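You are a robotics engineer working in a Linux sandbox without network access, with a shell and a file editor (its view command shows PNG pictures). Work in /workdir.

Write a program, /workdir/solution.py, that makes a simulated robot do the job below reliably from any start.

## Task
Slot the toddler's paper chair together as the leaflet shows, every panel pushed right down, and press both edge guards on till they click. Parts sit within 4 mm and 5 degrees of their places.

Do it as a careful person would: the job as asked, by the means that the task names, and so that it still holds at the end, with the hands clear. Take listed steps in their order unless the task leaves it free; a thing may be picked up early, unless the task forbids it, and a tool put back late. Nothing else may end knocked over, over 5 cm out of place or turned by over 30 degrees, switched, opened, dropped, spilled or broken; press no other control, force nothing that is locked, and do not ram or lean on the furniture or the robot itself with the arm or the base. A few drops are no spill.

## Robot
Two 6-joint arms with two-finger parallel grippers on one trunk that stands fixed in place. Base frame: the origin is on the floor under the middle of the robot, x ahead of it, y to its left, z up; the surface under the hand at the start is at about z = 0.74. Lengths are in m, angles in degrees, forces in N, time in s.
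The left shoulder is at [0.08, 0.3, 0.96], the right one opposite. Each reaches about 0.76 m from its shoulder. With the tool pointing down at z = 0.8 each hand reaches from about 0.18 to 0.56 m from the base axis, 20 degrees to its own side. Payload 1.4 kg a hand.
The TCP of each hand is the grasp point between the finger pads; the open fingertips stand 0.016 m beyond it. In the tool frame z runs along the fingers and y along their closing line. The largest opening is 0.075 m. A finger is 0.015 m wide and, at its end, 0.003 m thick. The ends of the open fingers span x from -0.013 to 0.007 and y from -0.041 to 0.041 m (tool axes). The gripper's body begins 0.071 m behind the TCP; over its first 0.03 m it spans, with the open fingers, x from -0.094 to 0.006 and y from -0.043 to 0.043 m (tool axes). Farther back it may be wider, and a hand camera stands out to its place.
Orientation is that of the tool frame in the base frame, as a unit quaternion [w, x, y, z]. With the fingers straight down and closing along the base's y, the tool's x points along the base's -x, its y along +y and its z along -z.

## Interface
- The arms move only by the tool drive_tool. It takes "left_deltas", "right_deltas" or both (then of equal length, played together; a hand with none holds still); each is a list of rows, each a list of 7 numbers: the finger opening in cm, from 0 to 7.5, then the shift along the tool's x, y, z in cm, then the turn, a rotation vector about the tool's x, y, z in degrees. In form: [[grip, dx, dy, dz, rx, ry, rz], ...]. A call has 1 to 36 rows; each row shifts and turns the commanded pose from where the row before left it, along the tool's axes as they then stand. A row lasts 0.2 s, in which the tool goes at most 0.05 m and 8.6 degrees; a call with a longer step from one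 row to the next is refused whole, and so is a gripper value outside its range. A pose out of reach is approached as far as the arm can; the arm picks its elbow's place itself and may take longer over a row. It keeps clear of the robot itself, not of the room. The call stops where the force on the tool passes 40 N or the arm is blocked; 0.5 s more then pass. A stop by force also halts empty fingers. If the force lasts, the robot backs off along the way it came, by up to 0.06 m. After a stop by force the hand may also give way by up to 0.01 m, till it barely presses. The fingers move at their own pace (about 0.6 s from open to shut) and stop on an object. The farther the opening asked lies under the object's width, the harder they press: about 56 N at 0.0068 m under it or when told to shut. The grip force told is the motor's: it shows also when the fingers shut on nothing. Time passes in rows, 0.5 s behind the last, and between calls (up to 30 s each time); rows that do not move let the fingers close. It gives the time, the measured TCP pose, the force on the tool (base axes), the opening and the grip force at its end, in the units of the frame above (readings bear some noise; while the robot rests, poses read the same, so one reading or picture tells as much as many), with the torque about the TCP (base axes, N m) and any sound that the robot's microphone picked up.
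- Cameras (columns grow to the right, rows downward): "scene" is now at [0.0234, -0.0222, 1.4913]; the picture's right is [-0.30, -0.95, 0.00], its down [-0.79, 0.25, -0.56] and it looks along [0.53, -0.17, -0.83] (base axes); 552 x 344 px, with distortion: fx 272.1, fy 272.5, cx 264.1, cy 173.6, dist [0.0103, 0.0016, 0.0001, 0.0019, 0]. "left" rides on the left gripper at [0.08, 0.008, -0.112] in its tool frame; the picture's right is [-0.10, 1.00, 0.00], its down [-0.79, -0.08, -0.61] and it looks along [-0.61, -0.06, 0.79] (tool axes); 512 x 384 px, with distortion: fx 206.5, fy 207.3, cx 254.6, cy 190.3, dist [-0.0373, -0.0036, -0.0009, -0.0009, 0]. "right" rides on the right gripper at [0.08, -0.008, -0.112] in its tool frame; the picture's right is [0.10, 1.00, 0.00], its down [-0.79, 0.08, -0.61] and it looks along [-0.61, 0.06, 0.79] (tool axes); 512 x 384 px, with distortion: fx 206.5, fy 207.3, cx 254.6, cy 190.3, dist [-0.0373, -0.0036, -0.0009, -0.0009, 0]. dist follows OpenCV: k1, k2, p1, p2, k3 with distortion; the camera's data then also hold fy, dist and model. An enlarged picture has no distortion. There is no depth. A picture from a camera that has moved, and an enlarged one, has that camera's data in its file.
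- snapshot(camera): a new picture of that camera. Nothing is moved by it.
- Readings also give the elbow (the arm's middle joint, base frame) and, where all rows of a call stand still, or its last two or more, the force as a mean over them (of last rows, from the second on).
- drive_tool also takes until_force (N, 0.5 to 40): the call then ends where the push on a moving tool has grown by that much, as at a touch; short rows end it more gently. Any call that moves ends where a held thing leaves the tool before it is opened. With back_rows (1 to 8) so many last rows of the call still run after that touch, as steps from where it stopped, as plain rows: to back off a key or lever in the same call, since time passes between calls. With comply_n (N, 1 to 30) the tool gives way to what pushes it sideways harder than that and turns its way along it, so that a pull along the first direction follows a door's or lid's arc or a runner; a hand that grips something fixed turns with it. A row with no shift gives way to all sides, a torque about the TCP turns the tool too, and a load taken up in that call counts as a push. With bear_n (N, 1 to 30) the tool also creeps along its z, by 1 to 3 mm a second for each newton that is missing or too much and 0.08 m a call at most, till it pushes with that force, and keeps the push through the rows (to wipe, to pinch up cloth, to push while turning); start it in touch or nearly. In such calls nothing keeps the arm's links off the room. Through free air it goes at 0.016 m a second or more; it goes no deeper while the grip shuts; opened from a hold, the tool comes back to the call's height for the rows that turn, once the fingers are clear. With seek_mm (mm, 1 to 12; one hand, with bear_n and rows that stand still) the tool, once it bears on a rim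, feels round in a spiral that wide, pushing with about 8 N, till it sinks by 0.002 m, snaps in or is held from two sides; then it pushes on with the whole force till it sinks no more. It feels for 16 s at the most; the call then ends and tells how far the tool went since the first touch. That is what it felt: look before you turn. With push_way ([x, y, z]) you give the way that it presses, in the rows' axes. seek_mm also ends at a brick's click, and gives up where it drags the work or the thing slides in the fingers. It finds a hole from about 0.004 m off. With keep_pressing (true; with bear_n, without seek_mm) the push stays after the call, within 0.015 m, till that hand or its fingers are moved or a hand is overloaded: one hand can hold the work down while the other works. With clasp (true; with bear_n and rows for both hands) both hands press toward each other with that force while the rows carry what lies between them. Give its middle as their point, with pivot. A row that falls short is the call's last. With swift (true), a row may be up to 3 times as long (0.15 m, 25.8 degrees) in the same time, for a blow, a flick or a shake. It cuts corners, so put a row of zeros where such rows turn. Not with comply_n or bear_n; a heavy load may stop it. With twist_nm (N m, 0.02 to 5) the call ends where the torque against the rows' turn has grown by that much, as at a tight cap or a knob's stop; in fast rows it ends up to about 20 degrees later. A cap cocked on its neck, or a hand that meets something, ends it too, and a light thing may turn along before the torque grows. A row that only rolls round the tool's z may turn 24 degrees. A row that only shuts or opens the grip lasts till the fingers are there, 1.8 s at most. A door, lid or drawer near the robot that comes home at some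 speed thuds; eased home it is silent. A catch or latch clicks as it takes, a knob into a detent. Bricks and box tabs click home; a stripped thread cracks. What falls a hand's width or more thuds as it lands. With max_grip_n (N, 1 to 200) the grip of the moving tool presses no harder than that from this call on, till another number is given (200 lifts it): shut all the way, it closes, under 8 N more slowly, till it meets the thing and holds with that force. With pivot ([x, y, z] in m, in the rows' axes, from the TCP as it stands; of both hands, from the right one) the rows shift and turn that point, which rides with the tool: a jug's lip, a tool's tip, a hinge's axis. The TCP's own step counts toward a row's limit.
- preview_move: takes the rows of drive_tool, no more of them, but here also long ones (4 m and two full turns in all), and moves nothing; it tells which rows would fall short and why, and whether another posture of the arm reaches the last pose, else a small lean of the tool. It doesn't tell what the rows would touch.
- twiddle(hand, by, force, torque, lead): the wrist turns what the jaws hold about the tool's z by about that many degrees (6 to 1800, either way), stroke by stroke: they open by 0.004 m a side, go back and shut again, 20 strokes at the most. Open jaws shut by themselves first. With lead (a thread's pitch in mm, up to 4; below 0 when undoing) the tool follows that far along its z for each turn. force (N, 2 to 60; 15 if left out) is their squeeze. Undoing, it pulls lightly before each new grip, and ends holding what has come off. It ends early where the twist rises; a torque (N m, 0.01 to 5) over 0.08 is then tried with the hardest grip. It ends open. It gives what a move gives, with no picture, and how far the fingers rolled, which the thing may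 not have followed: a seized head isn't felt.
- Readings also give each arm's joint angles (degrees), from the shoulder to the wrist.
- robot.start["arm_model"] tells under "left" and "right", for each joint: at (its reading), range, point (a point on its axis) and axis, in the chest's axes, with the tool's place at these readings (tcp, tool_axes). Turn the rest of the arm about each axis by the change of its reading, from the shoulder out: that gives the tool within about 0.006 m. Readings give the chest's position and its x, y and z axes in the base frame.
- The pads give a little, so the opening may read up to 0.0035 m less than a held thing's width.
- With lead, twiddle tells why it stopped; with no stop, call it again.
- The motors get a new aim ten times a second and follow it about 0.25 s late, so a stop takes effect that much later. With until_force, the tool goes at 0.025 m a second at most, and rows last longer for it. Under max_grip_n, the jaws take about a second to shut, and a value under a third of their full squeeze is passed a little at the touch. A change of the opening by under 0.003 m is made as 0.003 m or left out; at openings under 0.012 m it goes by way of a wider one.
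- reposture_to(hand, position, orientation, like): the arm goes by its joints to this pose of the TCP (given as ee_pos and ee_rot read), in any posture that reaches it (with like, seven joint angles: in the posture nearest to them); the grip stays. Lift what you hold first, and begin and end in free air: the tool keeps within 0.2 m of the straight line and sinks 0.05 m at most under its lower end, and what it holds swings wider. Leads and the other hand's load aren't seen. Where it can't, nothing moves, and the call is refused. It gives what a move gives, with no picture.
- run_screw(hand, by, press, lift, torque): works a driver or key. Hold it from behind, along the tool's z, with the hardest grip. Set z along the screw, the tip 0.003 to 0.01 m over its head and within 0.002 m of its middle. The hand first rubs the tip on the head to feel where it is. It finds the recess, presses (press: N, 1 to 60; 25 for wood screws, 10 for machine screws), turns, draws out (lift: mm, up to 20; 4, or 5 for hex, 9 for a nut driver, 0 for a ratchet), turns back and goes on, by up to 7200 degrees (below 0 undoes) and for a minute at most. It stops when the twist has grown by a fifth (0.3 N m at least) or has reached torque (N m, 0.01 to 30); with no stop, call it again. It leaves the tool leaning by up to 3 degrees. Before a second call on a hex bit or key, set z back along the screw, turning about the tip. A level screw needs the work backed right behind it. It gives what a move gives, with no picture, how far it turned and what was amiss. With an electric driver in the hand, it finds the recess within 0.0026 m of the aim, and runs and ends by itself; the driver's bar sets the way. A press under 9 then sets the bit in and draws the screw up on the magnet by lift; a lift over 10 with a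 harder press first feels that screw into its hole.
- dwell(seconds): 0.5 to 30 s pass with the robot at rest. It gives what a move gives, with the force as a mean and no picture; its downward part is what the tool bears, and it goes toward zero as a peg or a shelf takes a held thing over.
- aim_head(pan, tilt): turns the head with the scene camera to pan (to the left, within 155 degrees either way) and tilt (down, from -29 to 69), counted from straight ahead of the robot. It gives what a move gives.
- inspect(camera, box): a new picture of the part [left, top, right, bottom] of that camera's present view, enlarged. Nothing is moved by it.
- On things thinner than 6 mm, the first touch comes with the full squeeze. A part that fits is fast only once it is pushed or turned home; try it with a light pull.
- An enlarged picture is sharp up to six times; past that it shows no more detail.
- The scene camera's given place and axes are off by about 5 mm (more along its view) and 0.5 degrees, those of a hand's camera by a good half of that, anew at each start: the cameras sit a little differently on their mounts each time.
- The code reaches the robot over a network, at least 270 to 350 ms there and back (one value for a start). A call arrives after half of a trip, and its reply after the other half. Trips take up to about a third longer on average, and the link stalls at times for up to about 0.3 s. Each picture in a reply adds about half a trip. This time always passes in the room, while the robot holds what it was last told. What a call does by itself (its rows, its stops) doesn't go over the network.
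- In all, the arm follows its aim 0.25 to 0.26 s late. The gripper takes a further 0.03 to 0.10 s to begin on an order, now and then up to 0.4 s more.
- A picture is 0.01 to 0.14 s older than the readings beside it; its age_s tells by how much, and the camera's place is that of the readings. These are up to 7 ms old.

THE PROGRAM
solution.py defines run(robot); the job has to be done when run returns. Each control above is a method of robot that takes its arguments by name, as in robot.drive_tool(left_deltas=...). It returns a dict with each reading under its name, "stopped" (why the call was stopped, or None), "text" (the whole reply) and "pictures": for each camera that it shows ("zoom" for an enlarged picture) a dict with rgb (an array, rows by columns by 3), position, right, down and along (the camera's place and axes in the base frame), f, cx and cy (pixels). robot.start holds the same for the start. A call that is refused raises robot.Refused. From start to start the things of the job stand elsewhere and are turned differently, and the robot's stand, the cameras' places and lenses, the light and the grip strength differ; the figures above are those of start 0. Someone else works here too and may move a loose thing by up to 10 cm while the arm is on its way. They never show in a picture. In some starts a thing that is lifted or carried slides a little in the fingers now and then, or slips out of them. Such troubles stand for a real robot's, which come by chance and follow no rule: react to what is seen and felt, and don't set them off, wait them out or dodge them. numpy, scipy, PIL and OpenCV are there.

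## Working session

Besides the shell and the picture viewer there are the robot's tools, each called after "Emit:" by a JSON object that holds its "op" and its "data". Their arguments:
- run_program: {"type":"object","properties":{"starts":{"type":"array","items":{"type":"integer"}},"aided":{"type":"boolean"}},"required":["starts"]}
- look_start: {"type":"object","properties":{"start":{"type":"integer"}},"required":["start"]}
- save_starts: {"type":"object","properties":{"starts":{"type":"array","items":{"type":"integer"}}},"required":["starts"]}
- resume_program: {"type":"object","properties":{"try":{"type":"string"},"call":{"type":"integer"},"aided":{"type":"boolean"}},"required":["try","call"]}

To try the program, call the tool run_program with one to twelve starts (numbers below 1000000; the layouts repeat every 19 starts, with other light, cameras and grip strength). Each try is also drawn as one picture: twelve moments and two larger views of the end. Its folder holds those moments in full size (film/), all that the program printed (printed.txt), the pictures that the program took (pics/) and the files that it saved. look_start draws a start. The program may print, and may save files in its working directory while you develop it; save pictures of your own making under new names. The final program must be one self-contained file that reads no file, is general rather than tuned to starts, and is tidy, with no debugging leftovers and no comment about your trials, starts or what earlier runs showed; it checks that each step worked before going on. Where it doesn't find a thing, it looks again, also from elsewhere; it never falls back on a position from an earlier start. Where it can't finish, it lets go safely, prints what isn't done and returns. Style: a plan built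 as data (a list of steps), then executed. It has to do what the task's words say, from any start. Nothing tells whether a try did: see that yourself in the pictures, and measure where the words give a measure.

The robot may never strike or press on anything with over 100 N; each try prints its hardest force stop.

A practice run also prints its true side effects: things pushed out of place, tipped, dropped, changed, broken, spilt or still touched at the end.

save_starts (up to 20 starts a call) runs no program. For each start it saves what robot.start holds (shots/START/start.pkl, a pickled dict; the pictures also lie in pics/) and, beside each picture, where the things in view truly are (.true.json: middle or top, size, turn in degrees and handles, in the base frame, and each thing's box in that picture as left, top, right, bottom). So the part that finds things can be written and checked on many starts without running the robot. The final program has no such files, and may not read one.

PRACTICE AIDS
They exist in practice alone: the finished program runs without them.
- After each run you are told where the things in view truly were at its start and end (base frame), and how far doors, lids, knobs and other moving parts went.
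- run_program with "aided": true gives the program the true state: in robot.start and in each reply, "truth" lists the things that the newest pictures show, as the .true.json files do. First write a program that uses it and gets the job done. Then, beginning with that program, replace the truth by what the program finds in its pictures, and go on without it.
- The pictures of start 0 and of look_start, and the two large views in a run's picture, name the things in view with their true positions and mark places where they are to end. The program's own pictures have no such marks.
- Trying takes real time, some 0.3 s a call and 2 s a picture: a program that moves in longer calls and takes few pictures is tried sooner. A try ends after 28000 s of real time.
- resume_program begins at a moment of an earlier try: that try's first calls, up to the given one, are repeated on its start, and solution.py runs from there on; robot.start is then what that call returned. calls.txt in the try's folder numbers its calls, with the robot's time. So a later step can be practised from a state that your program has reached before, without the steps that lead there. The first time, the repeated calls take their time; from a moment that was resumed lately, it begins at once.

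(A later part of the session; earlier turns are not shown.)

```bash
cd /workdir/dev; wc -l src/*.py; cat build.py; cat src/10_base.py src/20_shapes.py
```

```text
    73 src/10_base.py
   130 src/20_shapes.py
   340 src/30_vision.py
   158 src/40_arm.py
   143 src/45_fallen.py
   336 src/50_hand.py
   316 src/60_cell.py
   316 src/65_grips.py
   228 src/70_panels.py
   128 src/75_slats.py
   297 src/80_guards.py
    94 src/85_frame.py
   121 src/90_run.py
  2680 total
"""build.py [experiment.py] [runfolder:tag ...]: writes /workdir/solution.py; 'final' = no dev code"""
import sys,glob,base64,re
src=''.join(open(f).read() for f in sorted(glob.glob('/workdir/dev/src/[1-9]*.py')))
a=sys.argv[1:]
if a[0]!='final':
    src+=open('/workdir/dev/devwrap.py').read()
    cks=[]
    for x in a[1:]:
        r,t=x.split(':'); d='/workdir/runs/'+r; n=re.findall(r'== checkpoint %s call (\d+)'%t,open(d+'/notes.txt').read())[-1]
        cks.append((base64.b64encode(open(d+'/ck_%s.pkl'%t,'rb').read()),int(n))); print('resume',r,'at call',n)
    src+="_CK = %r\n"%cks
    src+=open('/workdir/dev/'+a[0]).read()
open('/workdir/solution.py','w').write(src.rstrip()+'\n')
"""Slots the toddler's paper chair together and presses its two edge guards on.

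Every part is found by fitting its outline to pictures of the head and hand cameras.
The same fit tells where a hand and what it holds truly are, and steers them.
"""
import collections
import contextlib
import functools
import itertools

import cv2
import numpy as np
from scipy.spatial.transform import Rotation

cv2.setNumThreads(1)

MM = 0.001
DEG = np.pi / 180
X, Y, Z = np.eye(3)


# ---------------------------------------------------------------- poses

def pose(turn=None, at=None):
    """A 4 x 4 pose from a rotation (matrix or vector) and a position."""
    T = np.eye(4)
    if turn is not None:
        turn = np.asarray(turn, float)
        T[:3, :3] = turn if turn.ndim == 2 else cv2.Rodrigues(turn)[0]
    if at is not None:
        T[:3, 3] = at
    return T


def shift(at):
    return pose(None, at)


def inverse(T):
    return pose(T[:3, :3].T, -T[:3, :3].T @ T[:3, 3])


def apply(T, points):
    return np.asarray(points) @ T[:3, :3].T + T[:3, 3]


def turn_of(T):
    return Rotation.from_matrix(T[:3, :3]).as_rotvec()


def twist(A, B):
    """Shift and turn that lead from pose A to pose B, in the axes of A."""
    D = inverse(A) @ B
    return np.r_[D[:3, 3], turn_of(D)]


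def moved(T, step):
    return T @ pose(step[3:], step[:3])


def heading(T):
    return np.arctan2(T[1, 0], T[0, 0])


def unit(v):
    return v / np.maximum(np.linalg.norm(v, axis=-1, keepdims=True), 1e-12)


def spread(shift_mm, turn_deg):
    """Standard deviations of a pose, each given once or per axis."""
    return np.r_[np.broadcast_to(shift_mm, 3) * MM, np.broadcast_to(turn_deg, 3) * DEG]


# ---------------------------------------------------------------- shapes (given in mm)

class Shape:
    """Solid boxes, and short pieces of the edges that a camera may see."""

    def __init__(self, boxes, edges=(), piece=9.0, skin=4.0):
        self.skin = skin * MM  # how deep within the boxes an edge may lie
        self.boxes = np.array(boxes, float).reshape(-1, 3, 2).transpose(0, 2, 1) * MM
        self.hull = np.array([self.boxes[:, 0].min(0), self.boxes[:, 1].max(0)])
        self.corners = np.array(list(itertools.product(*self.hull.T)))
        random, sizes = np.random.default_rng(0), self.boxes[:, 1] - self.boxes[:, 0]
        which = random.choice(len(sizes), 48, p=sizes.prod(1) / sizes.prod(1).sum())
        self.inside = self.boxes[which, 0] + sizes[which] * random.uniform(0.1, 0.9, (48, 3))
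        lines = [np.linspace(a, b, int((b - a) / 0.018) + 2) for a, b in self.hull.T + [2 * MM, -2 * MM]]
        self.balls = np.array([(*p, 2 * MM) for p in itertools.product(*lines)
                               if any(v in (line[0], line[-1]) for v, line in zip(p, lines))])
        pieces = []
        for a, b, face1, face2 in edges:
            count = max(1, round(np.linalg.norm(b - a) / piece))
            pieces += [(a + (b - a) * (k + 0.5) / count, 0.42 * (b - a) / count, face1, face2) for k in range(count)]
        pieces = np.array(pieces, float).reshape(-1, 4, 3)
        self.middle, self.half, self.faces = pieces[:, 0] * MM, pieces[:, 1] * MM, pieces[:, 2:]
        self.at_end = (abs(self.middle[:, 0]) > self.hull[1, 0] - 4 * MM) & (abs(unit(self.half)[:, 0]) < 0.8)


def slotted(x0, x1, z, slots=()):
    """The corners of a level rim; each slot is (middle, width, height of its end)."""
    rim = [(x0, z)]
    for x, width, end in slots:
        rim += [(x - width / 2, z), (x - width / 2, end), (x + width / 2, end), (x + width / 2, z)]
    return rim + [(x1, z)]


def board(top, bottom, middle=0.0, axes=(X, Y, Z), thick=6.0, chamfer=3.0, rims=None):
    """Boxes and edges of a board cut along two rims; rims limits its edges to a range of heights."""
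    along, across, up = axes
    boxes, edges, outline = [], [], []
    cuts = sorted({x for x, _ in top + bottom})
    for a, b in zip(cuts, cuts[1:]):
        low, high = ([z for x, z in rim if x <= a][-1] for rim in (bottom, top))
        ends = [along * a + across * (middle - thick / 2) + up * low, along * b + across * (middle + thick / 2) + up * high]
        boxes.append(np.sort(ends, axis=0).T)
    corners = np.array(top + bottom[::-1], float)
    for before, corner, after in zip(np.roll(corners, 1, 0), corners, np.roll(corners, -1, 0)):
        into, out = unit(corner - before), unit(after - corner)
        convex = into[0] * out[1] < into[1] * out[0]
        outline += [corner - chamfer * into, corner + chamfer * out] if convex and chamfer else [corner]
    points = np.array(outline) @ [along, up] + across * middle
    ways = unit(np.roll(outline, -1, 0) - outline)
    normals = np.c_[-ways[:, 1], ways[:, 0]] @ [along, up]
    side = across * thick / 2
    for k, (a, b) in enumerate(zip(points, np.roll(points, -1, 0))):
        if rims and max(a @ up, b @ up) > rims:
            continue
        edges.append((a - side, a + side, normals[k - 1], normals[k]))
        if np.linalg.norm(b - a) > 4.5:
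            edges += [(a + s * side, b + s * side, normals[k], s * across) for s in (-1, 1)]
    return boxes, edges


def block(x, y, z):
    return board(slotted(*x, z[1]), slotted(*x, z[0]), sum(y) / 2, thick=y[1] - y[0], chamfer=0)


def joined(*pieces, **options):
    return Shape([b for boxes, _ in pieces for b in boxes], [e for _, edges in pieces for e in edges], **options)


SEAT, SEAT_TOP = 154.0, 160.0
SIDE_Y = 120.0
BAR_X = (-108.5, 41.5)
RIB_Y = (-60.0, 0.0, 60.0)
CHANNEL_X = (-108.5, -58.5, -8.5, 41.5)
SLAT_X = (83.5, 105.5, 127.5)
SLAT_FOOT = (186.0, 240.0, 294.0)
POST_TOP = 344.0
PLATE = 9.0


def frame_shape():
    notch = SEAT - 25
    top = slotted(-148.5, 69.5, SEAT, [(-129.5, 8, notch), (BAR_X[0], 8, SEAT - 45), (-83.5, 16, notch),
                                       (-33.5, 16, notch), (16.5, 16, notch), (BAR_X[1], 8, SEAT - 45),
                                       (62.5, 8, notch)])
    for x0, x1, z, x, foot in zip((69.5, 92.5, 114.5), (92.5, 114.5, 148.5), (214, 268, POST_TOP), SLAT_X, SLAT_FOOT):
        top += slotted(x0, x1, z, [(x, 8, foot)])
    sides = [board(top, slotted(-148.5, 148.5, 0), y) for y in (-SIDE_Y, SIDE_Y)]
    back = board(slotted(-117, 117, BACK_TOP), slotted(-117, 117, 0), BACK_X, (Y, X, Z), chamfer=0)
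    return joined(*sides, back)


def channel_shape():
    foot = slotted(-146, 146, -26.5, [(x, 8, -4.5) for x in range(-120, 121, 60)])
    legs = [board(slotted(-146, 146, 26.5), foot, y, rims=20) for y in (-21, 21)]
    top = block((-146, 146), (-24, 24), (20.5, 26.5))
    upper = [e for e in top[1] if min(e[0][2], e[1][2]) > 26]
    ends = [(np.array([x, y, -23.5]), np.array([x, y, 26.5]), np.sign(x) * X, np.sign(abs(y) - 21) * np.sign(y) * Y)
            for x in (-146, 146) for y in (-24, -18, 18, 24)]
    return joined(*legs, (top[0], upper + ends))


def guard_shape():
    profile = board(slotted(-6.3, 6.3, 8.3), slotted(-6.3, 6.3, -8.3, [(0, 7.2, 4.3)]), 0, (Y, X, Z), 35.6, 0)
    return joined(profile, piece=4.0, skin=0.1)


BACK_X, BACK_TOP = 143.5, 260.0
FRAME = frame_shape()
BAR = joined(board(slotted(-146, 146, 45, [(x, 8, 10) for x in RIB_Y]),
                   slotted(-146, 146, -45, [(x, 8, 0) for x in (-SIDE_Y, SIDE_Y)])))
RIB = joined(board(slotted(-108, 108, 35, [(-96, 8, 10), (-50, 16, 10), (0, 16, 10), (50, 16, 10), (96, 8, 10)]),
                   slotted(-108, 108, -35, [(x, 8, 0) for x in (-75, 75)])))
SLAT = joined(board(slotted(-146, 146, 26), slotted(-146, 146, -26, [(x, 8, -10) for x in (-SIDE_Y, SIDE_Y)])))
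CHANNEL = channel_shape()
GUARD = guard_shape()
STAND = joined(block((-155, 155), (-140, 140), (0, PLATE)),
               *(block((x - 8, x + 8), (max(y - 13, -135), min(y + 13, 135)), (PLATE, 25))
                 for x in (-12, 84) for y in range(-136, 137, 34)))


class Body:
    """A thing at a pose; on is the body that it is slotted into, or the hand that holds it."""

    def __init__(self, name, shape, T, colour="brown", on=None):
        self.name, self.shape, self.T, self.colour, self.on = name, shape, T, colour, on

    def corners(self):
        return apply(self.T, self.shape.corners)
```

```bash
cd /workdir/dev; cat src/30_vision.py
```

```text
# ---------------------------------------------------------------- fitting outlines to pictures

DIRECTIONS = 12
COLOURS = {  # log red / green, log green / blue, and how far each may be off
    "brown": (0.17, 0.28, 0.11, 0.14), "red": (0.58, 0.62, 0.22, 0.3), "yellow": (0.2, 1.0, 0.18, 0.35),
    "green": (-0.5, 0.37, 0.2, 0.2), "grey": (0.0, -0.03, 0.07, 0.1), "table": (-0.12, 0.07, 0.08, 0.1)}


def camera_pose(picture):
    axes = np.array([picture["right"], picture["down"], picture["along"]]).T
    return pose(Rotation.from_matrix(axes).as_matrix(), picture["position"])


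class View:
    """An undistorted picture, its camera's pose and the bodies that may hide something in it."""

    def __init__(self, picture, T, covers=()):
        self.T, self.covers = T, list(covers)
        self.f, self.centre = picture["f"], np.array([picture["cx"], picture["cy"]])
        self.rgb = picture["rgb"]
        if "dist" in picture:
            lens = np.array([[self.f, 0, picture["cx"]], [0, picture["fy"], picture["cy"]], [0, 0, 1]])
            even = lens.copy()
            even[1, 1] = self.f
            self.rgb = cv2.undistort(self.rgb, lens, np.array(picture["dist"]), None, even)
        self.size = np.array(self.rgb.shape[1::-1])
        self.tones = cv2.GaussianBlur(np.log(self.rgb.astype(np.float32) + 12), (0, 0), 0.8)
        self.maps = {}

    def project(self, points):
        local = (points - self.T[:3, 3]) @ self.T[:3, :3]
        return self.f * local[..., :2] / np.maximum(local[..., 2:], 0.01) + self.centre

    def rays(self, pixels):
        return np.c_[(np.reshape(pixels, (-1, 2)) - self.centre) / self.f, np.ones(np.size(pixels) // 2)] @ self.T[:3, :3].T

    def on_level(self, pixels, z):
        rays = self.rays(pixels)
        return self.T[:3, 3] + rays * (z - self.T[2, 3]) / rays[:, 2:]

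    def box_round(self, points, most):
        """The part of the picture that shows these points, enlarged at most so many times."""
        pixels = self.project(points)
        half = self.size / 2 * np.clip(((np.ptp(pixels, axis=0) + 12) / self.size).max(), 1 / most, 1)
        middle = ((pixels.max(0) + pixels.min(0)) / 2).clip(half, self.size - half)
        return np.r_[middle - half, middle + half].astype(int).tolist()

    def holds(self, pixels, margin=3):
        return ((pixels > margin) & (pixels < self.size - 1 - margin)).all(-1)

    def colour_map(self, colour):
        if colour not in self.maps:
            warm, pale, warm_off, pale_off = COLOURS[colour]
            r, g, b = cv2.split(self.tones)
            self.maps[colour] = np.exp(-0.5 * (((r - g - warm) / warm_off) ** 2 + ((g - b - pale) / pale_off) ** 2) ** 2)
        return self.maps[colour]

    def blank(self, colour, bodies, z):
        """Takes out of a colour's map what the bodies cover of a level."""
        pixels = np.argwhere(self.colour_map(colour) > 0.02)[:, ::-1]
        columns, rows = pixels[hidden(self.on_level(pixels, z), self.T[:3, 3], bodies)].T
        self.maps[colour][rows, columns] = 0

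    def at(self, layer, points):
        pixels = np.clip(self.project(points) + 0.5, 0, self.size - 1).astype(int)
        return layer[pixels[..., 1], pixels[..., 0]]

    def colour_at(self, colour, points):
        return self.at(self.colour_map(colour), points)

    def edge_maps(self, blur):
        """For each direction, how strongly the picture shows an edge that runs that way."""
        if 0 not in self.maps:
            gx, gy = (cv2.Sobel(self.tones, cv2.CV_32F, *d, scale=1 / 8) for d in ((1, 0), (0, 1)))
            layers = []
            for angle in np.arange(DIRECTIONS) * np.pi / DIRECTIONS:
                c, s = np.cos(angle), np.sin(angle)
                line = cv2.warpAffine(np.outer(np.arange(9) == 4, np.ones(9)).astype(np.float32),
                                      cv2.getRotationMatrix2D((4, 4), -angle / DEG, 1), (9, 9))
                step = cv2.filter2D(cv2.addWeighted(gy, c, gx, -s, 0), -1, line / line.sum())
                step = np.sqrt(cv2.transform(step * step, np.ones((1, 3))))
                layers.append(step * step / (step * step + 0.04 ** 2))
            layers = np.array(layers)
            self.maps[0] = layers - 0.7 * layers.mean(0)
        if blur not in self.maps:
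            self.maps[blur] = np.array([np.pad(cv2.GaussianBlur(m, (0, 0), blur)[1:-1, 1:-1], 1) for m in self.maps[0]])
        return self.maps[blur]

    def profiles(self, pixels, halves, reach):
        """Edge strength across each piece of edge, in half pixels from -reach to reach."""
        normals = unit(halves) @ [[0, 1], [-1, 0]]
        steps = np.arange(-reach - 1.5, reach + 1.6, 0.5)
        grid = (pixels[:, None, None] + normals[:, None, None] * steps[:, None, None]
                + halves[:, None, None] * np.linspace(-1, 1, 7)[:, None])
        grid = grid.reshape(len(pixels), -1, 2).astype(np.float32)
        strips = cv2.remap(self.tones, grid, None, cv2.INTER_LINEAR, borderMode=cv2.BORDER_REPLICATE)
        strips = strips.reshape(len(pixels), len(steps), 7, 3)
        tone = np.concatenate([strips.mean(2), 1.5 * strips[..., 0].std(2)[..., None]], axis=2)
        return normals, np.linalg.norm(tone[:, 4:] - tone[:, :-4], axis=2) / 2


class Freedom:
    """Bodies and cameras that may have moved together, about a pivot pose, by about sigma."""

    def __init__(self, members, pivot, sigma):
        self.members, self.pivot, self.sigma = list(members), pose(turn_of(pivot), pivot[:3, 3]), sigma
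        self.gone, self.home = np.zeros(6), self.pivot

    def move_to(self, pivot):
        self.move(twist(self.pivot, pivot))
        self.gone = twist(self.home, self.pivot)

    def move(self, step):
        motion = moved(self.pivot, step) @ inverse(self.pivot)
        for member in self.members:
            member.T = motion @ member.T
        self.pivot = moved(self.pivot, step)
        self.gone += step

    def sign(self, body, view):
        return (body in self.members) - (view in self.members)


def hidden(points, eye, bodies):
    """Which points have a box of one of the bodies between them and the eye."""
    result = np.zeros(len(points), bool)

    def crosses(start, ray, length, boxes):
        near, far = np.full((len(start), len(boxes)), body.shape.skin), length[:, None]
        for k in range(3):
            a, b = ((boxes[:, end, k] - start[:, k, None]) / ray[:, k, None] for end in (0, 1))
            near, far = np.maximum(near, np.minimum(a, b)), np.minimum(far, np.maximum(a, b))
        return (near < far).any(1)

    for body in dict.fromkeys(bodies):
        local = inverse(body.T)
        start = apply(local, points)
        ray = apply(local, eye) - start
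        length = np.linalg.norm(ray, axis=1)
        ray = ray / length[:, None] + 1e-9
        near = np.flatnonzero(~result & crosses(start, ray, length, body.shape.hull[None]))
        result[near] = crosses(start[near], ray[near], length[near], body.shape.boxes + [[0.2 * MM], [-0.2 * MM]])
    return result


def seen_edges(view, body, bodies, margin=3):
    """Indices of the body's pieces of edge that the view should show."""
    shape, eye = body.shape, view.T[:3, 3]
    points = apply(body.T, shape.middle)
    pixels = view.project(points)
    toward = unit(apply(inverse(body.T), eye) - shape.middle)
    facing = (shape.faces * toward[:, None]).sum(2).max(1) > 0.02
    ahead = (points - eye) @ view.T[:3, 2] > 0.03
    long = np.linalg.norm(view.project(apply(body.T, shape.middle + shape.half)) - pixels, axis=1) > 0.7
    index = np.flatnonzero(facing & ahead & long & view.holds(pixels, margin))
    return index[~hidden(points[index], eye, list(bodies) + view.covers)]


def edge_score(view, points, angles, blur):
    """Mean edge strength under candidate sets of points (candidates, points, 3)."""
    pixels = np.clip(view.project(points) + 0.5, 0, view.size - 1).astype(int)
    layer = np.round(angles * DIRECTIONS / np.pi).astype(int) % DIRECTIONS
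    return view.edge_maps(blur)[layer, pixels[..., 1], pixels[..., 0]].mean(-1)


def search(freedom, views, bodies, others=(), tries=1500):
    """Moves one freedom to where its edges best meet those of the pictures, within about 3 sigma."""
    random = np.random.default_rng(0)
    groups = []
    for view in views:
        parts = [(freedom.sign(b, view), b, seen_edges(view, b, [*bodies, *others]))
                 for b in bodies if freedom.sign(b, view)]
        if sum(len(index) for *_, index in parts) < 12:
            continue
        points = np.vstack([apply(b.T, b.shape.middle[index]) for _, b, index in parts])
        tips = np.vstack([apply(b.T, (b.shape.middle + b.shape.half)[index]) for _, b, index in parts])
        way = view.project(tips) - view.project(points)
        angles = np.arctan2(way[:, 1], way[:, 0]) % np.pi
        alike = np.cos(2 * (angles[:, None] - angles[None, ::4])) > 0.8
        rarity = 1 / np.sqrt(1 + alike.sum(1))
        pick = random.choice(len(points), min(220, len(points)), replace=False, p=rarity / rarity.sum())
        groups.append((view, parts[0][0], apply(inverse(freedom.pivot), points[pick]), angles[pick]))
    if not groups:
        return

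    def score(steps, blur):
        turns = Rotation.from_rotvec(steps[:, 3:]).as_matrix()
        total = -0.004 * (((steps + freedom.gone) / freedom.sigma) ** 2).sum(1)
        for view, sign, points, angles in groups:
            if sign > 0:
                points = points @ turns.transpose(0, 2, 1) + steps[:, None, :3]
            else:
                points = (points - steps[:, None, :3]) @ turns
            total += edge_score(view, apply(freedom.pivot, points), angles, blur) * min(1, len(angles) / 120)
        return total

    steps = random.normal(size=(tries, 6)) * freedom.sigma - freedom.gone
    steps[0] = 0
    for blur, keep, scatter in ((4, 60, 0.4), (4, 40, 0.25), (2, 25, 0.15), (2, 15, 0.08), (1, 8, 0.04)):
        best = steps[np.argsort(-score(steps, blur))[:keep]]
        children = best[random.integers(keep, size=tries // 3)]
        mixed = (best[random.integers(keep, size=len(children))] - best[random.integers(keep, size=len(children))])
        steps = np.vstack([best, children + random.normal(size=children.shape) * freedom.sigma * scatter * 0.5
                           + mixed * random.random((len(children), 1)) * 0.6])
    freedom.move(steps[score(steps, 1).argmax()])


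def refine(freedoms, views, bodies, others=(), reaches=(5, 4, 3, 2, 2, 2)):
    """Least squares on the nearest edges. Returns the freedoms' covariances."""
    sigma = np.concatenate([f.sigma for f in freedoms])
    everything = [*bodies, *others]
    for k, reach in enumerate(reaches):
        if k in (0, 3):
            seen = [(view, body, seen_edges(view, body, everything)) for view in views for body in bodies
                    if any(f.sign(body, view) for f in freedoms)]
        normal = np.diag(sigma ** -2.0)
        right = -np.concatenate([f.gone for f in freedoms]) / sigma ** 2
        for view, body, index in seen:
            if not len(index):
                continue
            points, normals, offsets, weights = edge_offsets(view, body, index, reach)
            local = (points - view.T[:3, 3]) @ view.T[:3, :3]
            slope = np.c_[normals, -(normals * local[:, :2]).sum(1) / local[:, 2]] * view.f / local[:, 2:]
            slope = slope @ view.T[:3, :3].T
            rows = np.hstack([f.sign(body, view) * np.hstack([slope @ f.pivot[:3, :3], np.cross(
                points - f.pivot[:3, 3], slope) @ f.pivot[:3, :3]]) for f in freedoms])
            weights = weights / (1 + (offsets / (0.35 * reach)) ** 2) / 1.2 ** 2
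            normal += rows.T @ (rows * weights[:, None])
            right += rows.T @ (offsets * weights)
        step = np.linalg.solve(normal, right)
        for k, freedom in enumerate(freedoms):
            freedom.move(step[6 * k:6 * k + 6])
    return np.sqrt(np.diag(np.linalg.inv(normal))).reshape(-1, 6)


def edge_offsets(view, body, index, reach):
    """For pieces of edge: where they are, their normals in the picture, how far off the picture's edge is, its weight."""
    points = apply(body.T, body.shape.middle[index])
    pixels = view.project(points)
    halves = view.project(apply(body.T, (body.shape.middle + body.shape.half)[index])) - pixels
    normals, strength = view.profiles(pixels, halves, reach)
    before, here, after = strength[:, :-2], strength[:, 1:-1], strength[:, 2:]
    steps = np.arange(-reach, reach + 0.1, 0.5)
    clear = here ** 2 / (here ** 2 + 0.04 ** 2) * ((here > before) & (here >= after) & (here > 0.015))
    rows, best = np.arange(len(index)), (clear * np.sqrt(here) * np.exp(-(steps / reach) ** 2)).argmax(1)
    before, here, after = before[rows, best], here[rows, best], after[rows, best]
    offsets = steps[best] + 0.25 * (after - before) / np.maximum(2 * here - before - after, 1e-6) * (clear[rows, best] > 0)
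    return points, normals, offsets, clear[rows, best]


def agreement(views, bodies, others, ends_only=False):
    """The share of the bodies' visible edges that the pictures show in their place, and their number."""
    hits = []
    for view, body in itertools.product(views, bodies):
        index = seen_edges(view, body, [body, *(b for b in others if b is not body)])
        index = index[body.shape.at_end[index]] if ends_only else index
        if len(index):
            _, _, offsets, weights = edge_offsets(view, body, index, 3)
            hits += list((abs(offsets) < 1.1) & (weights > 0.25))
    return (np.mean(hits) if hits else 0.0), len(hits)


def match(freedom, views, bodies, others, widths, enough):
    """Fits one freedom, searching ever more widely till enough of the edges agree. Returns their share.

    A wider search has to do clearly better to be believed.
    """
    best, sigma = None, freedom.sigma
    for width in widths:
        freedom.move_to(freedom.home)
        freedom.sigma = sigma * width
        if width >= 1:
            search(freedom, views, bodies, others, int(1500 * width))
        refine([freedom], views, bodies, others, (3, 2, 2))
        share, count = agreement(views, bodies, [*bodies, *others])
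        if best is None or share > best[0] + 0.05 + 3 / max(count, 1):
            best = share, freedom.pivot, freedom.sigma
        if best[0] >= enough:
            break
    freedom.move_to(best[1])
    freedom.sigma = best[2]
    return best[0]


def slide(view, body, others, most=0.015, step=0.5 * MM):
    """Moves a painted board along its length to where its ends and notches best bound the paint in a picture."""
    (low, high), boxes, eye = body.shape.hull, body.shape.boxes, view.T[:3, 3]
    face = np.sign(apply(inverse(body.T), eye)[1]) * high[1]
    grid = np.array([(x, face, z) for z in np.arange(low[2] + 3 * MM, high[2] - 2 * MM, 2 * MM)
                     for x in np.arange(low[0] - most, high[0] + most, step)])
    inside = ((grid[:, None] >= boxes[:, 0]) & (grid[:, None] <= boxes[:, 1]))[..., ::2].all(2).any(1)
    points = apply(body.T, grid)
    shown = view.holds(view.project(points)) & ~hidden(points, eye, [b for b in others if b is not body] + view.covers)
    if (shown & inside).any():
        hues = np.diff(view.at(view.tones, points))
        unlike = np.linalg.norm(hues - np.median(hues[shown & inside], axis=0), axis=1)
        votes = np.clip((0.24 - unlike) / 0.1, -1, 1) * shown
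        count = int(most / step)
        best = max(range(-count, count + 1), key=lambda k: np.roll(inside, k) @ votes - 0.03 * k * k)
        body.T = body.T @ shift(X * best * step)


def sweep(view, bodies, xs, ys, yaws, others=(), plain=None, roll=0.0):
    """Yields distinct poses on a level grid for the first body, with the rest riding on it, the likeliest first.

    They are clear of the others; plain gives points on the body that should all look equally bright.
    """
    home = [b.T for b in bodies]
    rides = [pose(X * roll) @ inverse(home[0]) @ T for T in home]
    places = np.array(list(itertools.product(xs, ys, [home[0][2, 3]])))
    middle = places.mean(0)
    random, scores = np.random.default_rng(0), []
    for yaw in yaws:
        for body, ride in zip(bodies, rides):
            body.T = pose(Z * yaw, middle) @ ride
        seen = [(b, seen_edges(view, b, bodies, margin=-1000)) for b in bodies]
        points = np.vstack([apply(b.T, b.shape.middle[index]) for b, index in seen])
        way = view.project(np.vstack([apply(b.T, (b.shape.middle + b.shape.half)[index]) for b, index in seen]))
        way -= view.project(points)
        pick = random.permutation(len(points))[:160]
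        offsets = (places - middle)[:, None]
        colour = np.mean([view.colour_at(b.colour, apply(b.T, b.shape.inside[:max(8, 48 // len(bodies))]) + offsets).mean(1)
                          for b in bodies], axis=0)
        score, likely = 0.3 * colour, colour > 0.5 * colour.max()
        score[likely] += edge_score(view, points[pick] + offsets[likely], np.arctan2(*way[pick].T[::-1]), 2)
        if plain is not None:
            score[likely] -= view.at(view.tones[..., 1], apply(bodies[0].T, plain) + offsets[likely]).std(1)
        scores.append(score)
    for body, T in zip(bodies, home):
        body.T = T
    found = []
    for k in np.argsort(-np.ravel(scores))[:4000]:
        T = pose(Z * yaws[k // len(places)], places[k % len(places)])
        inside = apply(T @ rides[0], bodies[0].shape.inside)[None]
        distinct = all((abs(twist(T, other)[[0, 1, 5]]) > [0.06, 0.018, 0.15]).any() for other in found)
        if distinct and clearance(inside, np.zeros(inside.shape[1]), others)[0] > 0:
            found.append(T)
            yield T @ rides[0]
```

```bash
cd /workdir/dev; cat src/40_arm.py src/45_fallen.py
```

```text
# ---------------------------------------------------------------- arms

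UPPER_ARM, FOREARM, WRIST, WRIST_MOTOR = 0.264, 0.2523, 0.074, 0.075
SHOULDER_OUT, ELBOW_BEND = 0.02, 13.76 * DEG
WRIST_TO_TCP = np.array([0.044, 0.0, 0.166])
JOINTS = [0, 1, 3, 4, 5, 6]
FINGER = [(15, 5, -9, 3), (5, 6, -16, 5), (-5, 6, -26, 8), (-15, 6, -35, 12), (-25, 6, -45, 15),
          (-35, 6, -55, 19), (-45, 7, -68, 23), (-55, 8, -90, 26), (-66, 8, -96, 26)]  # z, x, x, thickness
FINGER_OUTLINE = np.array([(x, 0, z) for z, front, back, _ in FINGER[:4] for x in (front, back)]) * MM


def hand_balls(opening):
    """Balls (x, y, z, radius) that fill the gripper; the fingers' come first."""
    balls = []
    for z, front, back, thick in FINGER:
        r = thick / 2
        for x in np.linspace(back + r, front - r, int((front - back) / max(thick, 9)) + 2):
            balls += [(x, s * (opening / MM / 2 + r), min(z, 15 - r), r) for s in (-1, 1)]
    balls += [(x, y, -83, 13) for x in (-83, -64, -44, -24, -5) for y in (-32, -11, 11, 32)]
    balls += [(-44, 0, z, 33) for z in (-115, -140, -166)] + [(-85, 0, -103, 16)]
    balls += [(x, 0, -119, 11) for x in (5, 25, 45, 65)] + [(86, 0, -115, 20)]
    return np.array(balls) * MM


@functools.lru_cache(64)
def hand_shape(opening):
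    """The gripper as boxes, a little too large, to tell what it hides."""
    boxes = [((-100, 9), (-47, 47), (-97, -68)), ((-80, -10), (-34, 34), (-200, -97))]
    for (z0, *_), (z1, front, back, thick) in zip(FINGER, FINGER[1:]):
        half = opening / MM / 2
        boxes += [((back - 1, front + 1), sorted((s * (half - 1), s * (half + thick + 1))), (z1, z0 + 2)) for s in (-1, 1)]
    return Shape(boxes)


CAMERA_BOOM = Shape([((-10, 72), (-14, 14), (-127, -111)), ((70, 103), (-22, 22), (-132, -98))])
LINKS = [Shape([((-half, length / MM + 0.8 * half), (-half, half), (-half, half))])
         for length, half in ((UPPER_ARM, 62), (FOREARM, 48), (WRIST, 54), (WRIST_MOTOR, 38))]


class Arm:
    """Kinematics of one arm, for many poses at once."""

    def __init__(self, start, side):
        model = start["arm_model"][side]
        self.side, self.sign = side, 1 if side == "left" else -1
        points = np.array(model["point"]) @ np.array(start["chest axes"]) + start["chest position"]
        self.base = np.r_[points[0, :2], points[1, 2]]
        self.limits = np.array(model["range"])[JOINTS] * DEG
        self.span = self.limits.T + np.array([[5, 55, 22, 5, 15, 5], [-6] * 6]) * DEG  # for corners of a path

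    def forward(self, q):
        """Tool poses, and the places of shoulder, elbow, wrist, hand joint and that joint's motor."""
        q = np.atleast_2d(q)
        swing, tip = -self.sign * q[:, :1], q[:, 1:4].sum(1, keepdims=True)
        out = np.cos(swing) * X + np.sin(swing) * Y
        across = np.cross(Z, out)

        def way(angle):
            return np.sin(angle) * out + np.cos(angle) * Z

        shoulder = self.base + SHOULDER_OUT * out
        elbow = shoulder + UPPER_ARM * way(q[:, 1:2])
        wrist = elbow + FOREARM * way(q[:, 1:2] + q[:, 2:3] - ELBOW_BEND)
        hand = wrist + WRIST * way(tip)
        lean, roll = self.sign * (q[:, 4:5] - np.pi / 2), -self.sign * q[:, 5:]
        z = np.cos(lean) * way(tip) + np.sin(lean) * across
        plain = np.cross(across, way(tip))
        x = np.cos(roll) * plain + np.sin(roll) * np.cross(z, plain)
        T = np.tile(np.eye(4), (len(q), 1, 1))
        T[:, :3, :3] = np.stack([x, np.cross(z, x), z], axis=2)
        T[:, :3, 3] = hand + T[:, :3, :3] @ WRIST_TO_TCP
        return T, np.stack([shoulder, elbow, wrist, hand, hand - WRIST_MOTOR * plain], axis=1)

    def solve(self, T):
        """Joint angles for tool poses, and the room left to the nearest limit (degrees, or mm of reach)."""
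        T = np.reshape(T, (-1, 4, 4))
        x, z = T[:, :3, 0], T[:, :3, 2]
        hand = T[:, :3, 3] - T[:, :3, :3] @ WRIST_TO_TCP - self.base
        out = unit(hand * [1, 1, 0])
        across = np.cross(Z, out)
        tip = np.arctan2((z * out).sum(1), z[:, 2]) % (2 * np.pi)
        link = np.sin(tip)[:, None] * out + np.cos(tip)[:, None] * Z
        plain = np.cross(across, link)
        wrist = hand - WRIST * link - SHOULDER_OUT * out
        reach = np.linalg.norm(wrist, axis=1)
        bend = np.arccos(np.clip((reach ** 2 - UPPER_ARM ** 2 - FOREARM ** 2) / (2 * UPPER_ARM * FOREARM), -1, 1))
        lift = (np.arctan2((wrist * out).sum(1), wrist[:, 2])
                - np.arctan2(FOREARM * np.sin(bend), UPPER_ARM + FOREARM * np.cos(bend)))
        q = np.c_[-self.sign * np.arctan2(out[:, 1], out[:, 0]), lift, bend + ELBOW_BEND, tip - lift - bend - ELBOW_BEND,
                  np.pi / 2 + self.sign * np.arcsin(np.clip((z * across).sum(1), -1, 1)),
                  -self.sign * np.arctan2((x * np.cross(z, plain)).sum(1), (x * plain).sum(1))]
        room = np.minimum(q - self.limits[:, 0], self.limits[:, 1] - q) / DEG - [0, 0, 0, 0, 8, 0]
        return q, np.minimum(room.min(1), (UPPER_ARM + FOREARM - reach) / MM / 2)

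    def comfort(self, T):
        """The room left to the limits, and to postures that reach far across the trunk or lean far back."""
        q, room = self.solve(T)
        return np.min([room, 80 - q[:, 0] / DEG, 45 + q[:, 1] / DEG], axis=0)

    def slopes(self, q):
        """How the tool shifts and turns, in its own axes, with each joint."""
        poses = self.forward(q + np.vstack([np.zeros(6), 1e-4 * np.eye(6)]))[0]
        return np.array([twist(poses[0], T) for T in poses[1:]]).T / 1e-4

    def link_balls(self, joints):
        """Balls along the links, from the places of the joints."""
        rows = [(0, 0.0, 60), (0, 0.35, 50), (0, 0.7, 55), (1, 0.0, 65), (1, 0.25, 50), (1, 0.5, 40), (1, 0.75, 38),
                (2, 0.0, 44), (2, 0.6, 48), (3, 0.55, 38), (3, 1.0, 40)]
        return (np.stack([joints[:, k] * (1 - s) + joints[:, k + 1] * s for k, s, _ in rows], axis=1),
                np.array([r for *_, r in rows]) * MM)

    def link_bodies(self, q):
        """The links as boxes, to tell what they hide."""
        joints = self.forward(q)[1][0]
        across = unit(np.cross(Z, joints[0] - self.base))
        return [Body("link", link, pose(np.c_[unit(b - a), across, np.cross(unit(b - a), across)], a))
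                for a, b, link in zip(joints, joints[1:], LINKS)]


def clearance(centres, radii, bodies, far=0.04):
    """For each set of balls (sets, balls, 3): its least distance from the bodies, up to far."""
    least = np.full(len(centres), far)
    low, high = centres.min((0, 1)) - radii.max() - far, centres.max((0, 1)) + radii.max() + far
    for body in bodies:
        corners = body.corners()
        if (corners.min(0) > high).any() or (corners.max(0) < low).any():
            continue
        local = apply(inverse(body.T), centres)
        hull = body.shape.hull
        sets, balls = np.nonzero((np.maximum(hull[0] - local, local - hull[1]).max(2) < radii + far))
        if len(sets):
            near = local[sets, balls][:, None]
            outside = np.maximum(body.shape.boxes[:, 0] - near, near - body.shape.boxes[:, 1])
            apart = np.linalg.norm(outside.clip(0), axis=2) + outside.max(2).clip(None, 0)
            np.minimum.at(least, sets, apart.min(1) - radii[balls])
    return least


def overlap(body, others):
    """The share of a body that lies within the outer bounds of others."""
    points = apply(body.T, body.shape.inside)
    return sum(np.mean(((local > other.shape.hull[0]) & (local < other.shape.hull[1])).all(1))
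               for other in others for local in [apply(inverse(other.T), points)])


def carried(T, balls):
    """Where balls that ride on the tool are at each of its poses."""
    return balls[:, :3] @ T[:, :3, :3].transpose(0, 2, 1) + T[:, None, :3, 3]


DOWNWARD = np.array([[-1.0, 0, 0], [0, 1, 0], [0, 0, -1]])


def top_grip(at, tilt, spin=0.0):
    """A tool pose in a part's axes: fingers down and closing along y, tipped toward x, spun about the vertical."""
    return pose(Z * spin, at) @ pose(-Y * tilt) @ pose(DOWNWARD)


# ---------------------------------------------------------------- where a fallen part may lie

TABLE_TOP = 0.74
GRID, GRID_SIZE = 0.003, (320, 600)
FALLEN_SPREAD = spread(3, [5, 1.2, 1.2])


def on_grid(points):
    return (points[..., :2] + [0, 0.9]) / GRID


def height_under(heights, points):
    columns, rows = np.moveaxis(np.int32(on_grid(points) + 0.5), -1, 0)
    return heights.take(rows * GRID_SIZE[0] + columns, mode="clip")


def box_corners(bodies):
    return [apply(body.T, list(itertools.product(*box.T))) for body in bodies for box in body.shape.boxes]


def paint(layer, pixels, value):
    cv2.fillConvexPoly(layer, cv2.convexHull(np.int32(pixels + 0.5)), value)


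def relief(bodies):
    """How high the bodies stand, on a grid over the table."""
    heights = np.full(GRID_SIZE[::-1], TABLE_TOP, np.float32)
    for box in sorted(box_corners(bodies), key=lambda box: box[:, 2].max()):
        paint(heights, on_grid(box), box[:, 2].max())
    return heights


@functools.cache
def rim_of(shape):
    """Points close together along the outer edges of a part, 3 mm within it."""
    lines = [np.linspace(-half, half, int(half / 0.004) + 1) for half in shape.hull[1] - 3 * MM]
    return np.array([p for p in itertools.product(*lines) if sum(v in line[[0, -1]] for v, line in zip(p, lines)) > 1])


def lowered(shape, heights, guesses):
    """The poses at which a part comes down on a relief, for rows of x, y, yaw, pitch and roll."""
    poses = np.tile(np.eye(4), (len(guesses), 1, 1))
    poses[:, :3, :3], poses[:, :2, 3] = Rotation.from_euler("ZYX", guesses[:, 2:]).as_matrix(), guesses[:, :2]
    rim = carried(poses, rim_of(shape))
    poses[:, 2, 3] = (height_under(heights, rim) - rim[..., 2]).max(1) + 3 * MM
    return poses


def direction(ways):
    return np.int32(np.arctan2(ways[..., 1], ways[..., 0]) * DIRECTIONS / np.pi + DIRECTIONS + 0.5) % DIRECTIONS


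class Clues:
    """What a view shows of a part's colour, and of edges, that the known bodies do not explain."""

    def __init__(self, view, part, bodies, heights):
        self.view, self.shape, self.blurred = view, part.shape, {}
        expected, free = np.zeros(view.size[::-1], np.float32), np.pad(np.ones(view.size[::-1] - 2, np.float32), 1)
        for box in box_corners([body for body in bodies if body.colour == part.colour]):
            paint(expected, view.project(box), 1)
        for box in box_corners(view.covers):
            if (apply(inverse(view.T), box)[:, 2] > 0).all():
                paint(free, view.project(box), 0)
        shown = view.colour_map(part.colour)
        self.colours = (shown * (1 - cv2.dilate(expected, None)) - 0.7 * (1 - shown)) * free
        self.edges = view.edge_maps(0) * free
        for body in bodies:
            index = seen_edges(view, body, bodies)
            ends = [view.project(apply(body.T, (body.shape.middle + s * body.shape.half)[index])) for s in (-1.2, 1.2)]
            for a, b, layer in zip(*np.int32(np.array(ends) + 0.5).tolist(), direction(ends[1] - ends[0])):
                for k in range(layer - 2, layer + 3):
                    cv2.line(self.edges[k % DIRECTIONS], a, b, 0, 2)
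        eye, self.shade = view.T[:3, 3], heights  # below the shade a point is hidden
        for share in np.arange(0.2, 0.99, 0.005):
            toward_eye = np.c_[share * np.eye(2), (1 - share) * on_grid(eye)]
            nearer = cv2.warpAffine(heights, toward_eye, GRID_SIZE, flags=cv2.WARP_INVERSE_MAP)
            self.shade = np.maximum(self.shade, eye[2] + (nearer - eye[2]) / share)

    def merits(self, poses, blur, pick):
        """How well the part suits the clues at these poses, judged by some of its pieces of edge."""
        view, shape = self.view, self.shape
        if blur not in self.blurred:
            self.blurred[blur] = np.array([cv2.GaussianBlur(layer, (0, 0), blur) * blur ** 0.7 for layer in self.edges])
        inside, middles = carried(poses, shape.inside[:len(pick) // 2]), carried(poses, shape.middle[pick])
        shown = [points[..., 2] > height_under(self.shade, points) - 4 * MM for points in (inside, middles)]
        eyes = np.einsum("nji,nj->ni", poses[:, :3, :3], view.T[:3, 3] - poses[:, :3, 3])
        facing = ((eyes @ shape.faces[pick].reshape(-1, 3).T).reshape(len(poses), -1, 2) > 0).any(2)
        pixels = view.project(middles)
        ways = view.project(carried(poses, (shape.middle + shape.half)[pick])) - pixels
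        lengths = (np.linalg.norm(ways, axis=2) * np.linalg.norm(eyes, axis=1, keepdims=True) / (view.f * 0.004)).clip(0, 1)
        columns, rows = np.moveaxis(np.int32(pixels + 0.5).clip(0, view.size - 1), -1, 0)
        edges = (self.blurred[blur][direction(ways), rows, columns] - 0.05) * lengths * facing * shown[1]
        areas = abs(unit(eyes)) @ unit(1 / shape.hull[1])
        return 2 * edges.mean(1) + areas * (view.at(self.colours, inside) * shown[0]).mean(1)


def fallen_poses(part, views, bodies, scatter, count=60000):
    """Distinct poses round where a part was lost that rest on something and suit the pictures, the best first."""
    random, shape, heights = np.random.default_rng(0), part.shape, relief(bodies)
    clues = [Clues(view, part, bodies, heights) for view in views]
    tips = np.array([[0, 0, 0, 0, 0], [0, 0, 0, 4, 0], [0, 0, 0, -4, 0], [0, 0, 0, 0, 15], [0, 0, 0, 0, -15]]) * DEG
    guesses = random.normal(size=(count, 5)) * [scatter, scatter, 8 * scatter, 0.45, 9] + [*part.T[:2, 3], heading(part.T), 0, 0]
    guesses[::2, 3], guesses[::3, 4] = 0, random.integers(4, size=count // 3) * np.pi / 2
    for blur, keep, children in ((4, 3000, 6), (3, 1000, 12), (2, 400, 20), (1.5, 200, 30), (1, 200, 0)):
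        pick, values = random.permutation(len(shape.middle))[:40 if blur > 2 else 120], []
        for some in np.array_split(guesses, len(guesses) // 2000):
            poses = lowered(shape, heights, some)
            values += list(np.mean([clue.merits(poses, blur, pick) for clue in clues], axis=0))
        best = np.argsort(values)[-6 * keep:]
        levels = np.array([lowered(shape, heights, guesses[best] + tip)[:, 2, 3] for tip in tips])
        best = best[np.argsort(30 * (levels[0] - levels.min(0) - 2 * MM).clip(0, 0.008) - np.take(values, best))]
        kinds = np.round(guesses[best] / [0.08, 0.02, 0.2, 0.3, 0.6])
        parents = guesses[best[np.sort(np.unique(kinds, axis=0, return_index=True)[1])[:keep]]]
        steps = random.normal(size=(children, len(parents), 5)) * (random.random((children, len(parents), 5)) < 0.6)
        guesses = np.vstack([parents, *(parents + steps * blur * [0.003, 0.002, 0.012, 0.02, 0.05])])
    found = []
    for T in lowered(shape, heights, guesses):
        if all(abs(apply(T, shape.corners) - apply(other, shape.corners)).max() > 0.02 for other in found):
            found.append(T)
    return found[:12]


def best_fit(part, poses, views, bodies):
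    """The part at the pose near one of these where it explains the most edges, and how many more than without it."""
    def explained(things):
        share, count = agreement(views, things, things)
        return (share - 0.6) * count

    fits, plain = [], explained(bodies)
    for T in poses:
        probe = Body(part.name, part.shape, T, part.colour)
        share = match(Freedom([probe], T, FALLEN_SPREAD), views, [probe], bodies, (1,), 1)
        inside = apply(probe.T, probe.shape.inside)
        painted = np.concatenate([view.colour_at(part.colour, inside)[~hidden(inside, view.T[:3, 3], bodies + view.covers)] for view in views])
        if share > 0.5 and painted.sum() > 0.4 * len(painted) and overlap(probe, [b for b in bodies if b.shape is part.shape]) < 0.3:
            fits.append((explained(bodies + [probe]) - plain, probe))
    return max(fits, key=lambda fit: fit[0], default=(0, None))


def best_side_up(part, views, bodies):
    return best_fit(part, [part.T @ pose(X * roll * DEG) for roll in (0, 90, 180, 270)], views, bodies)
```

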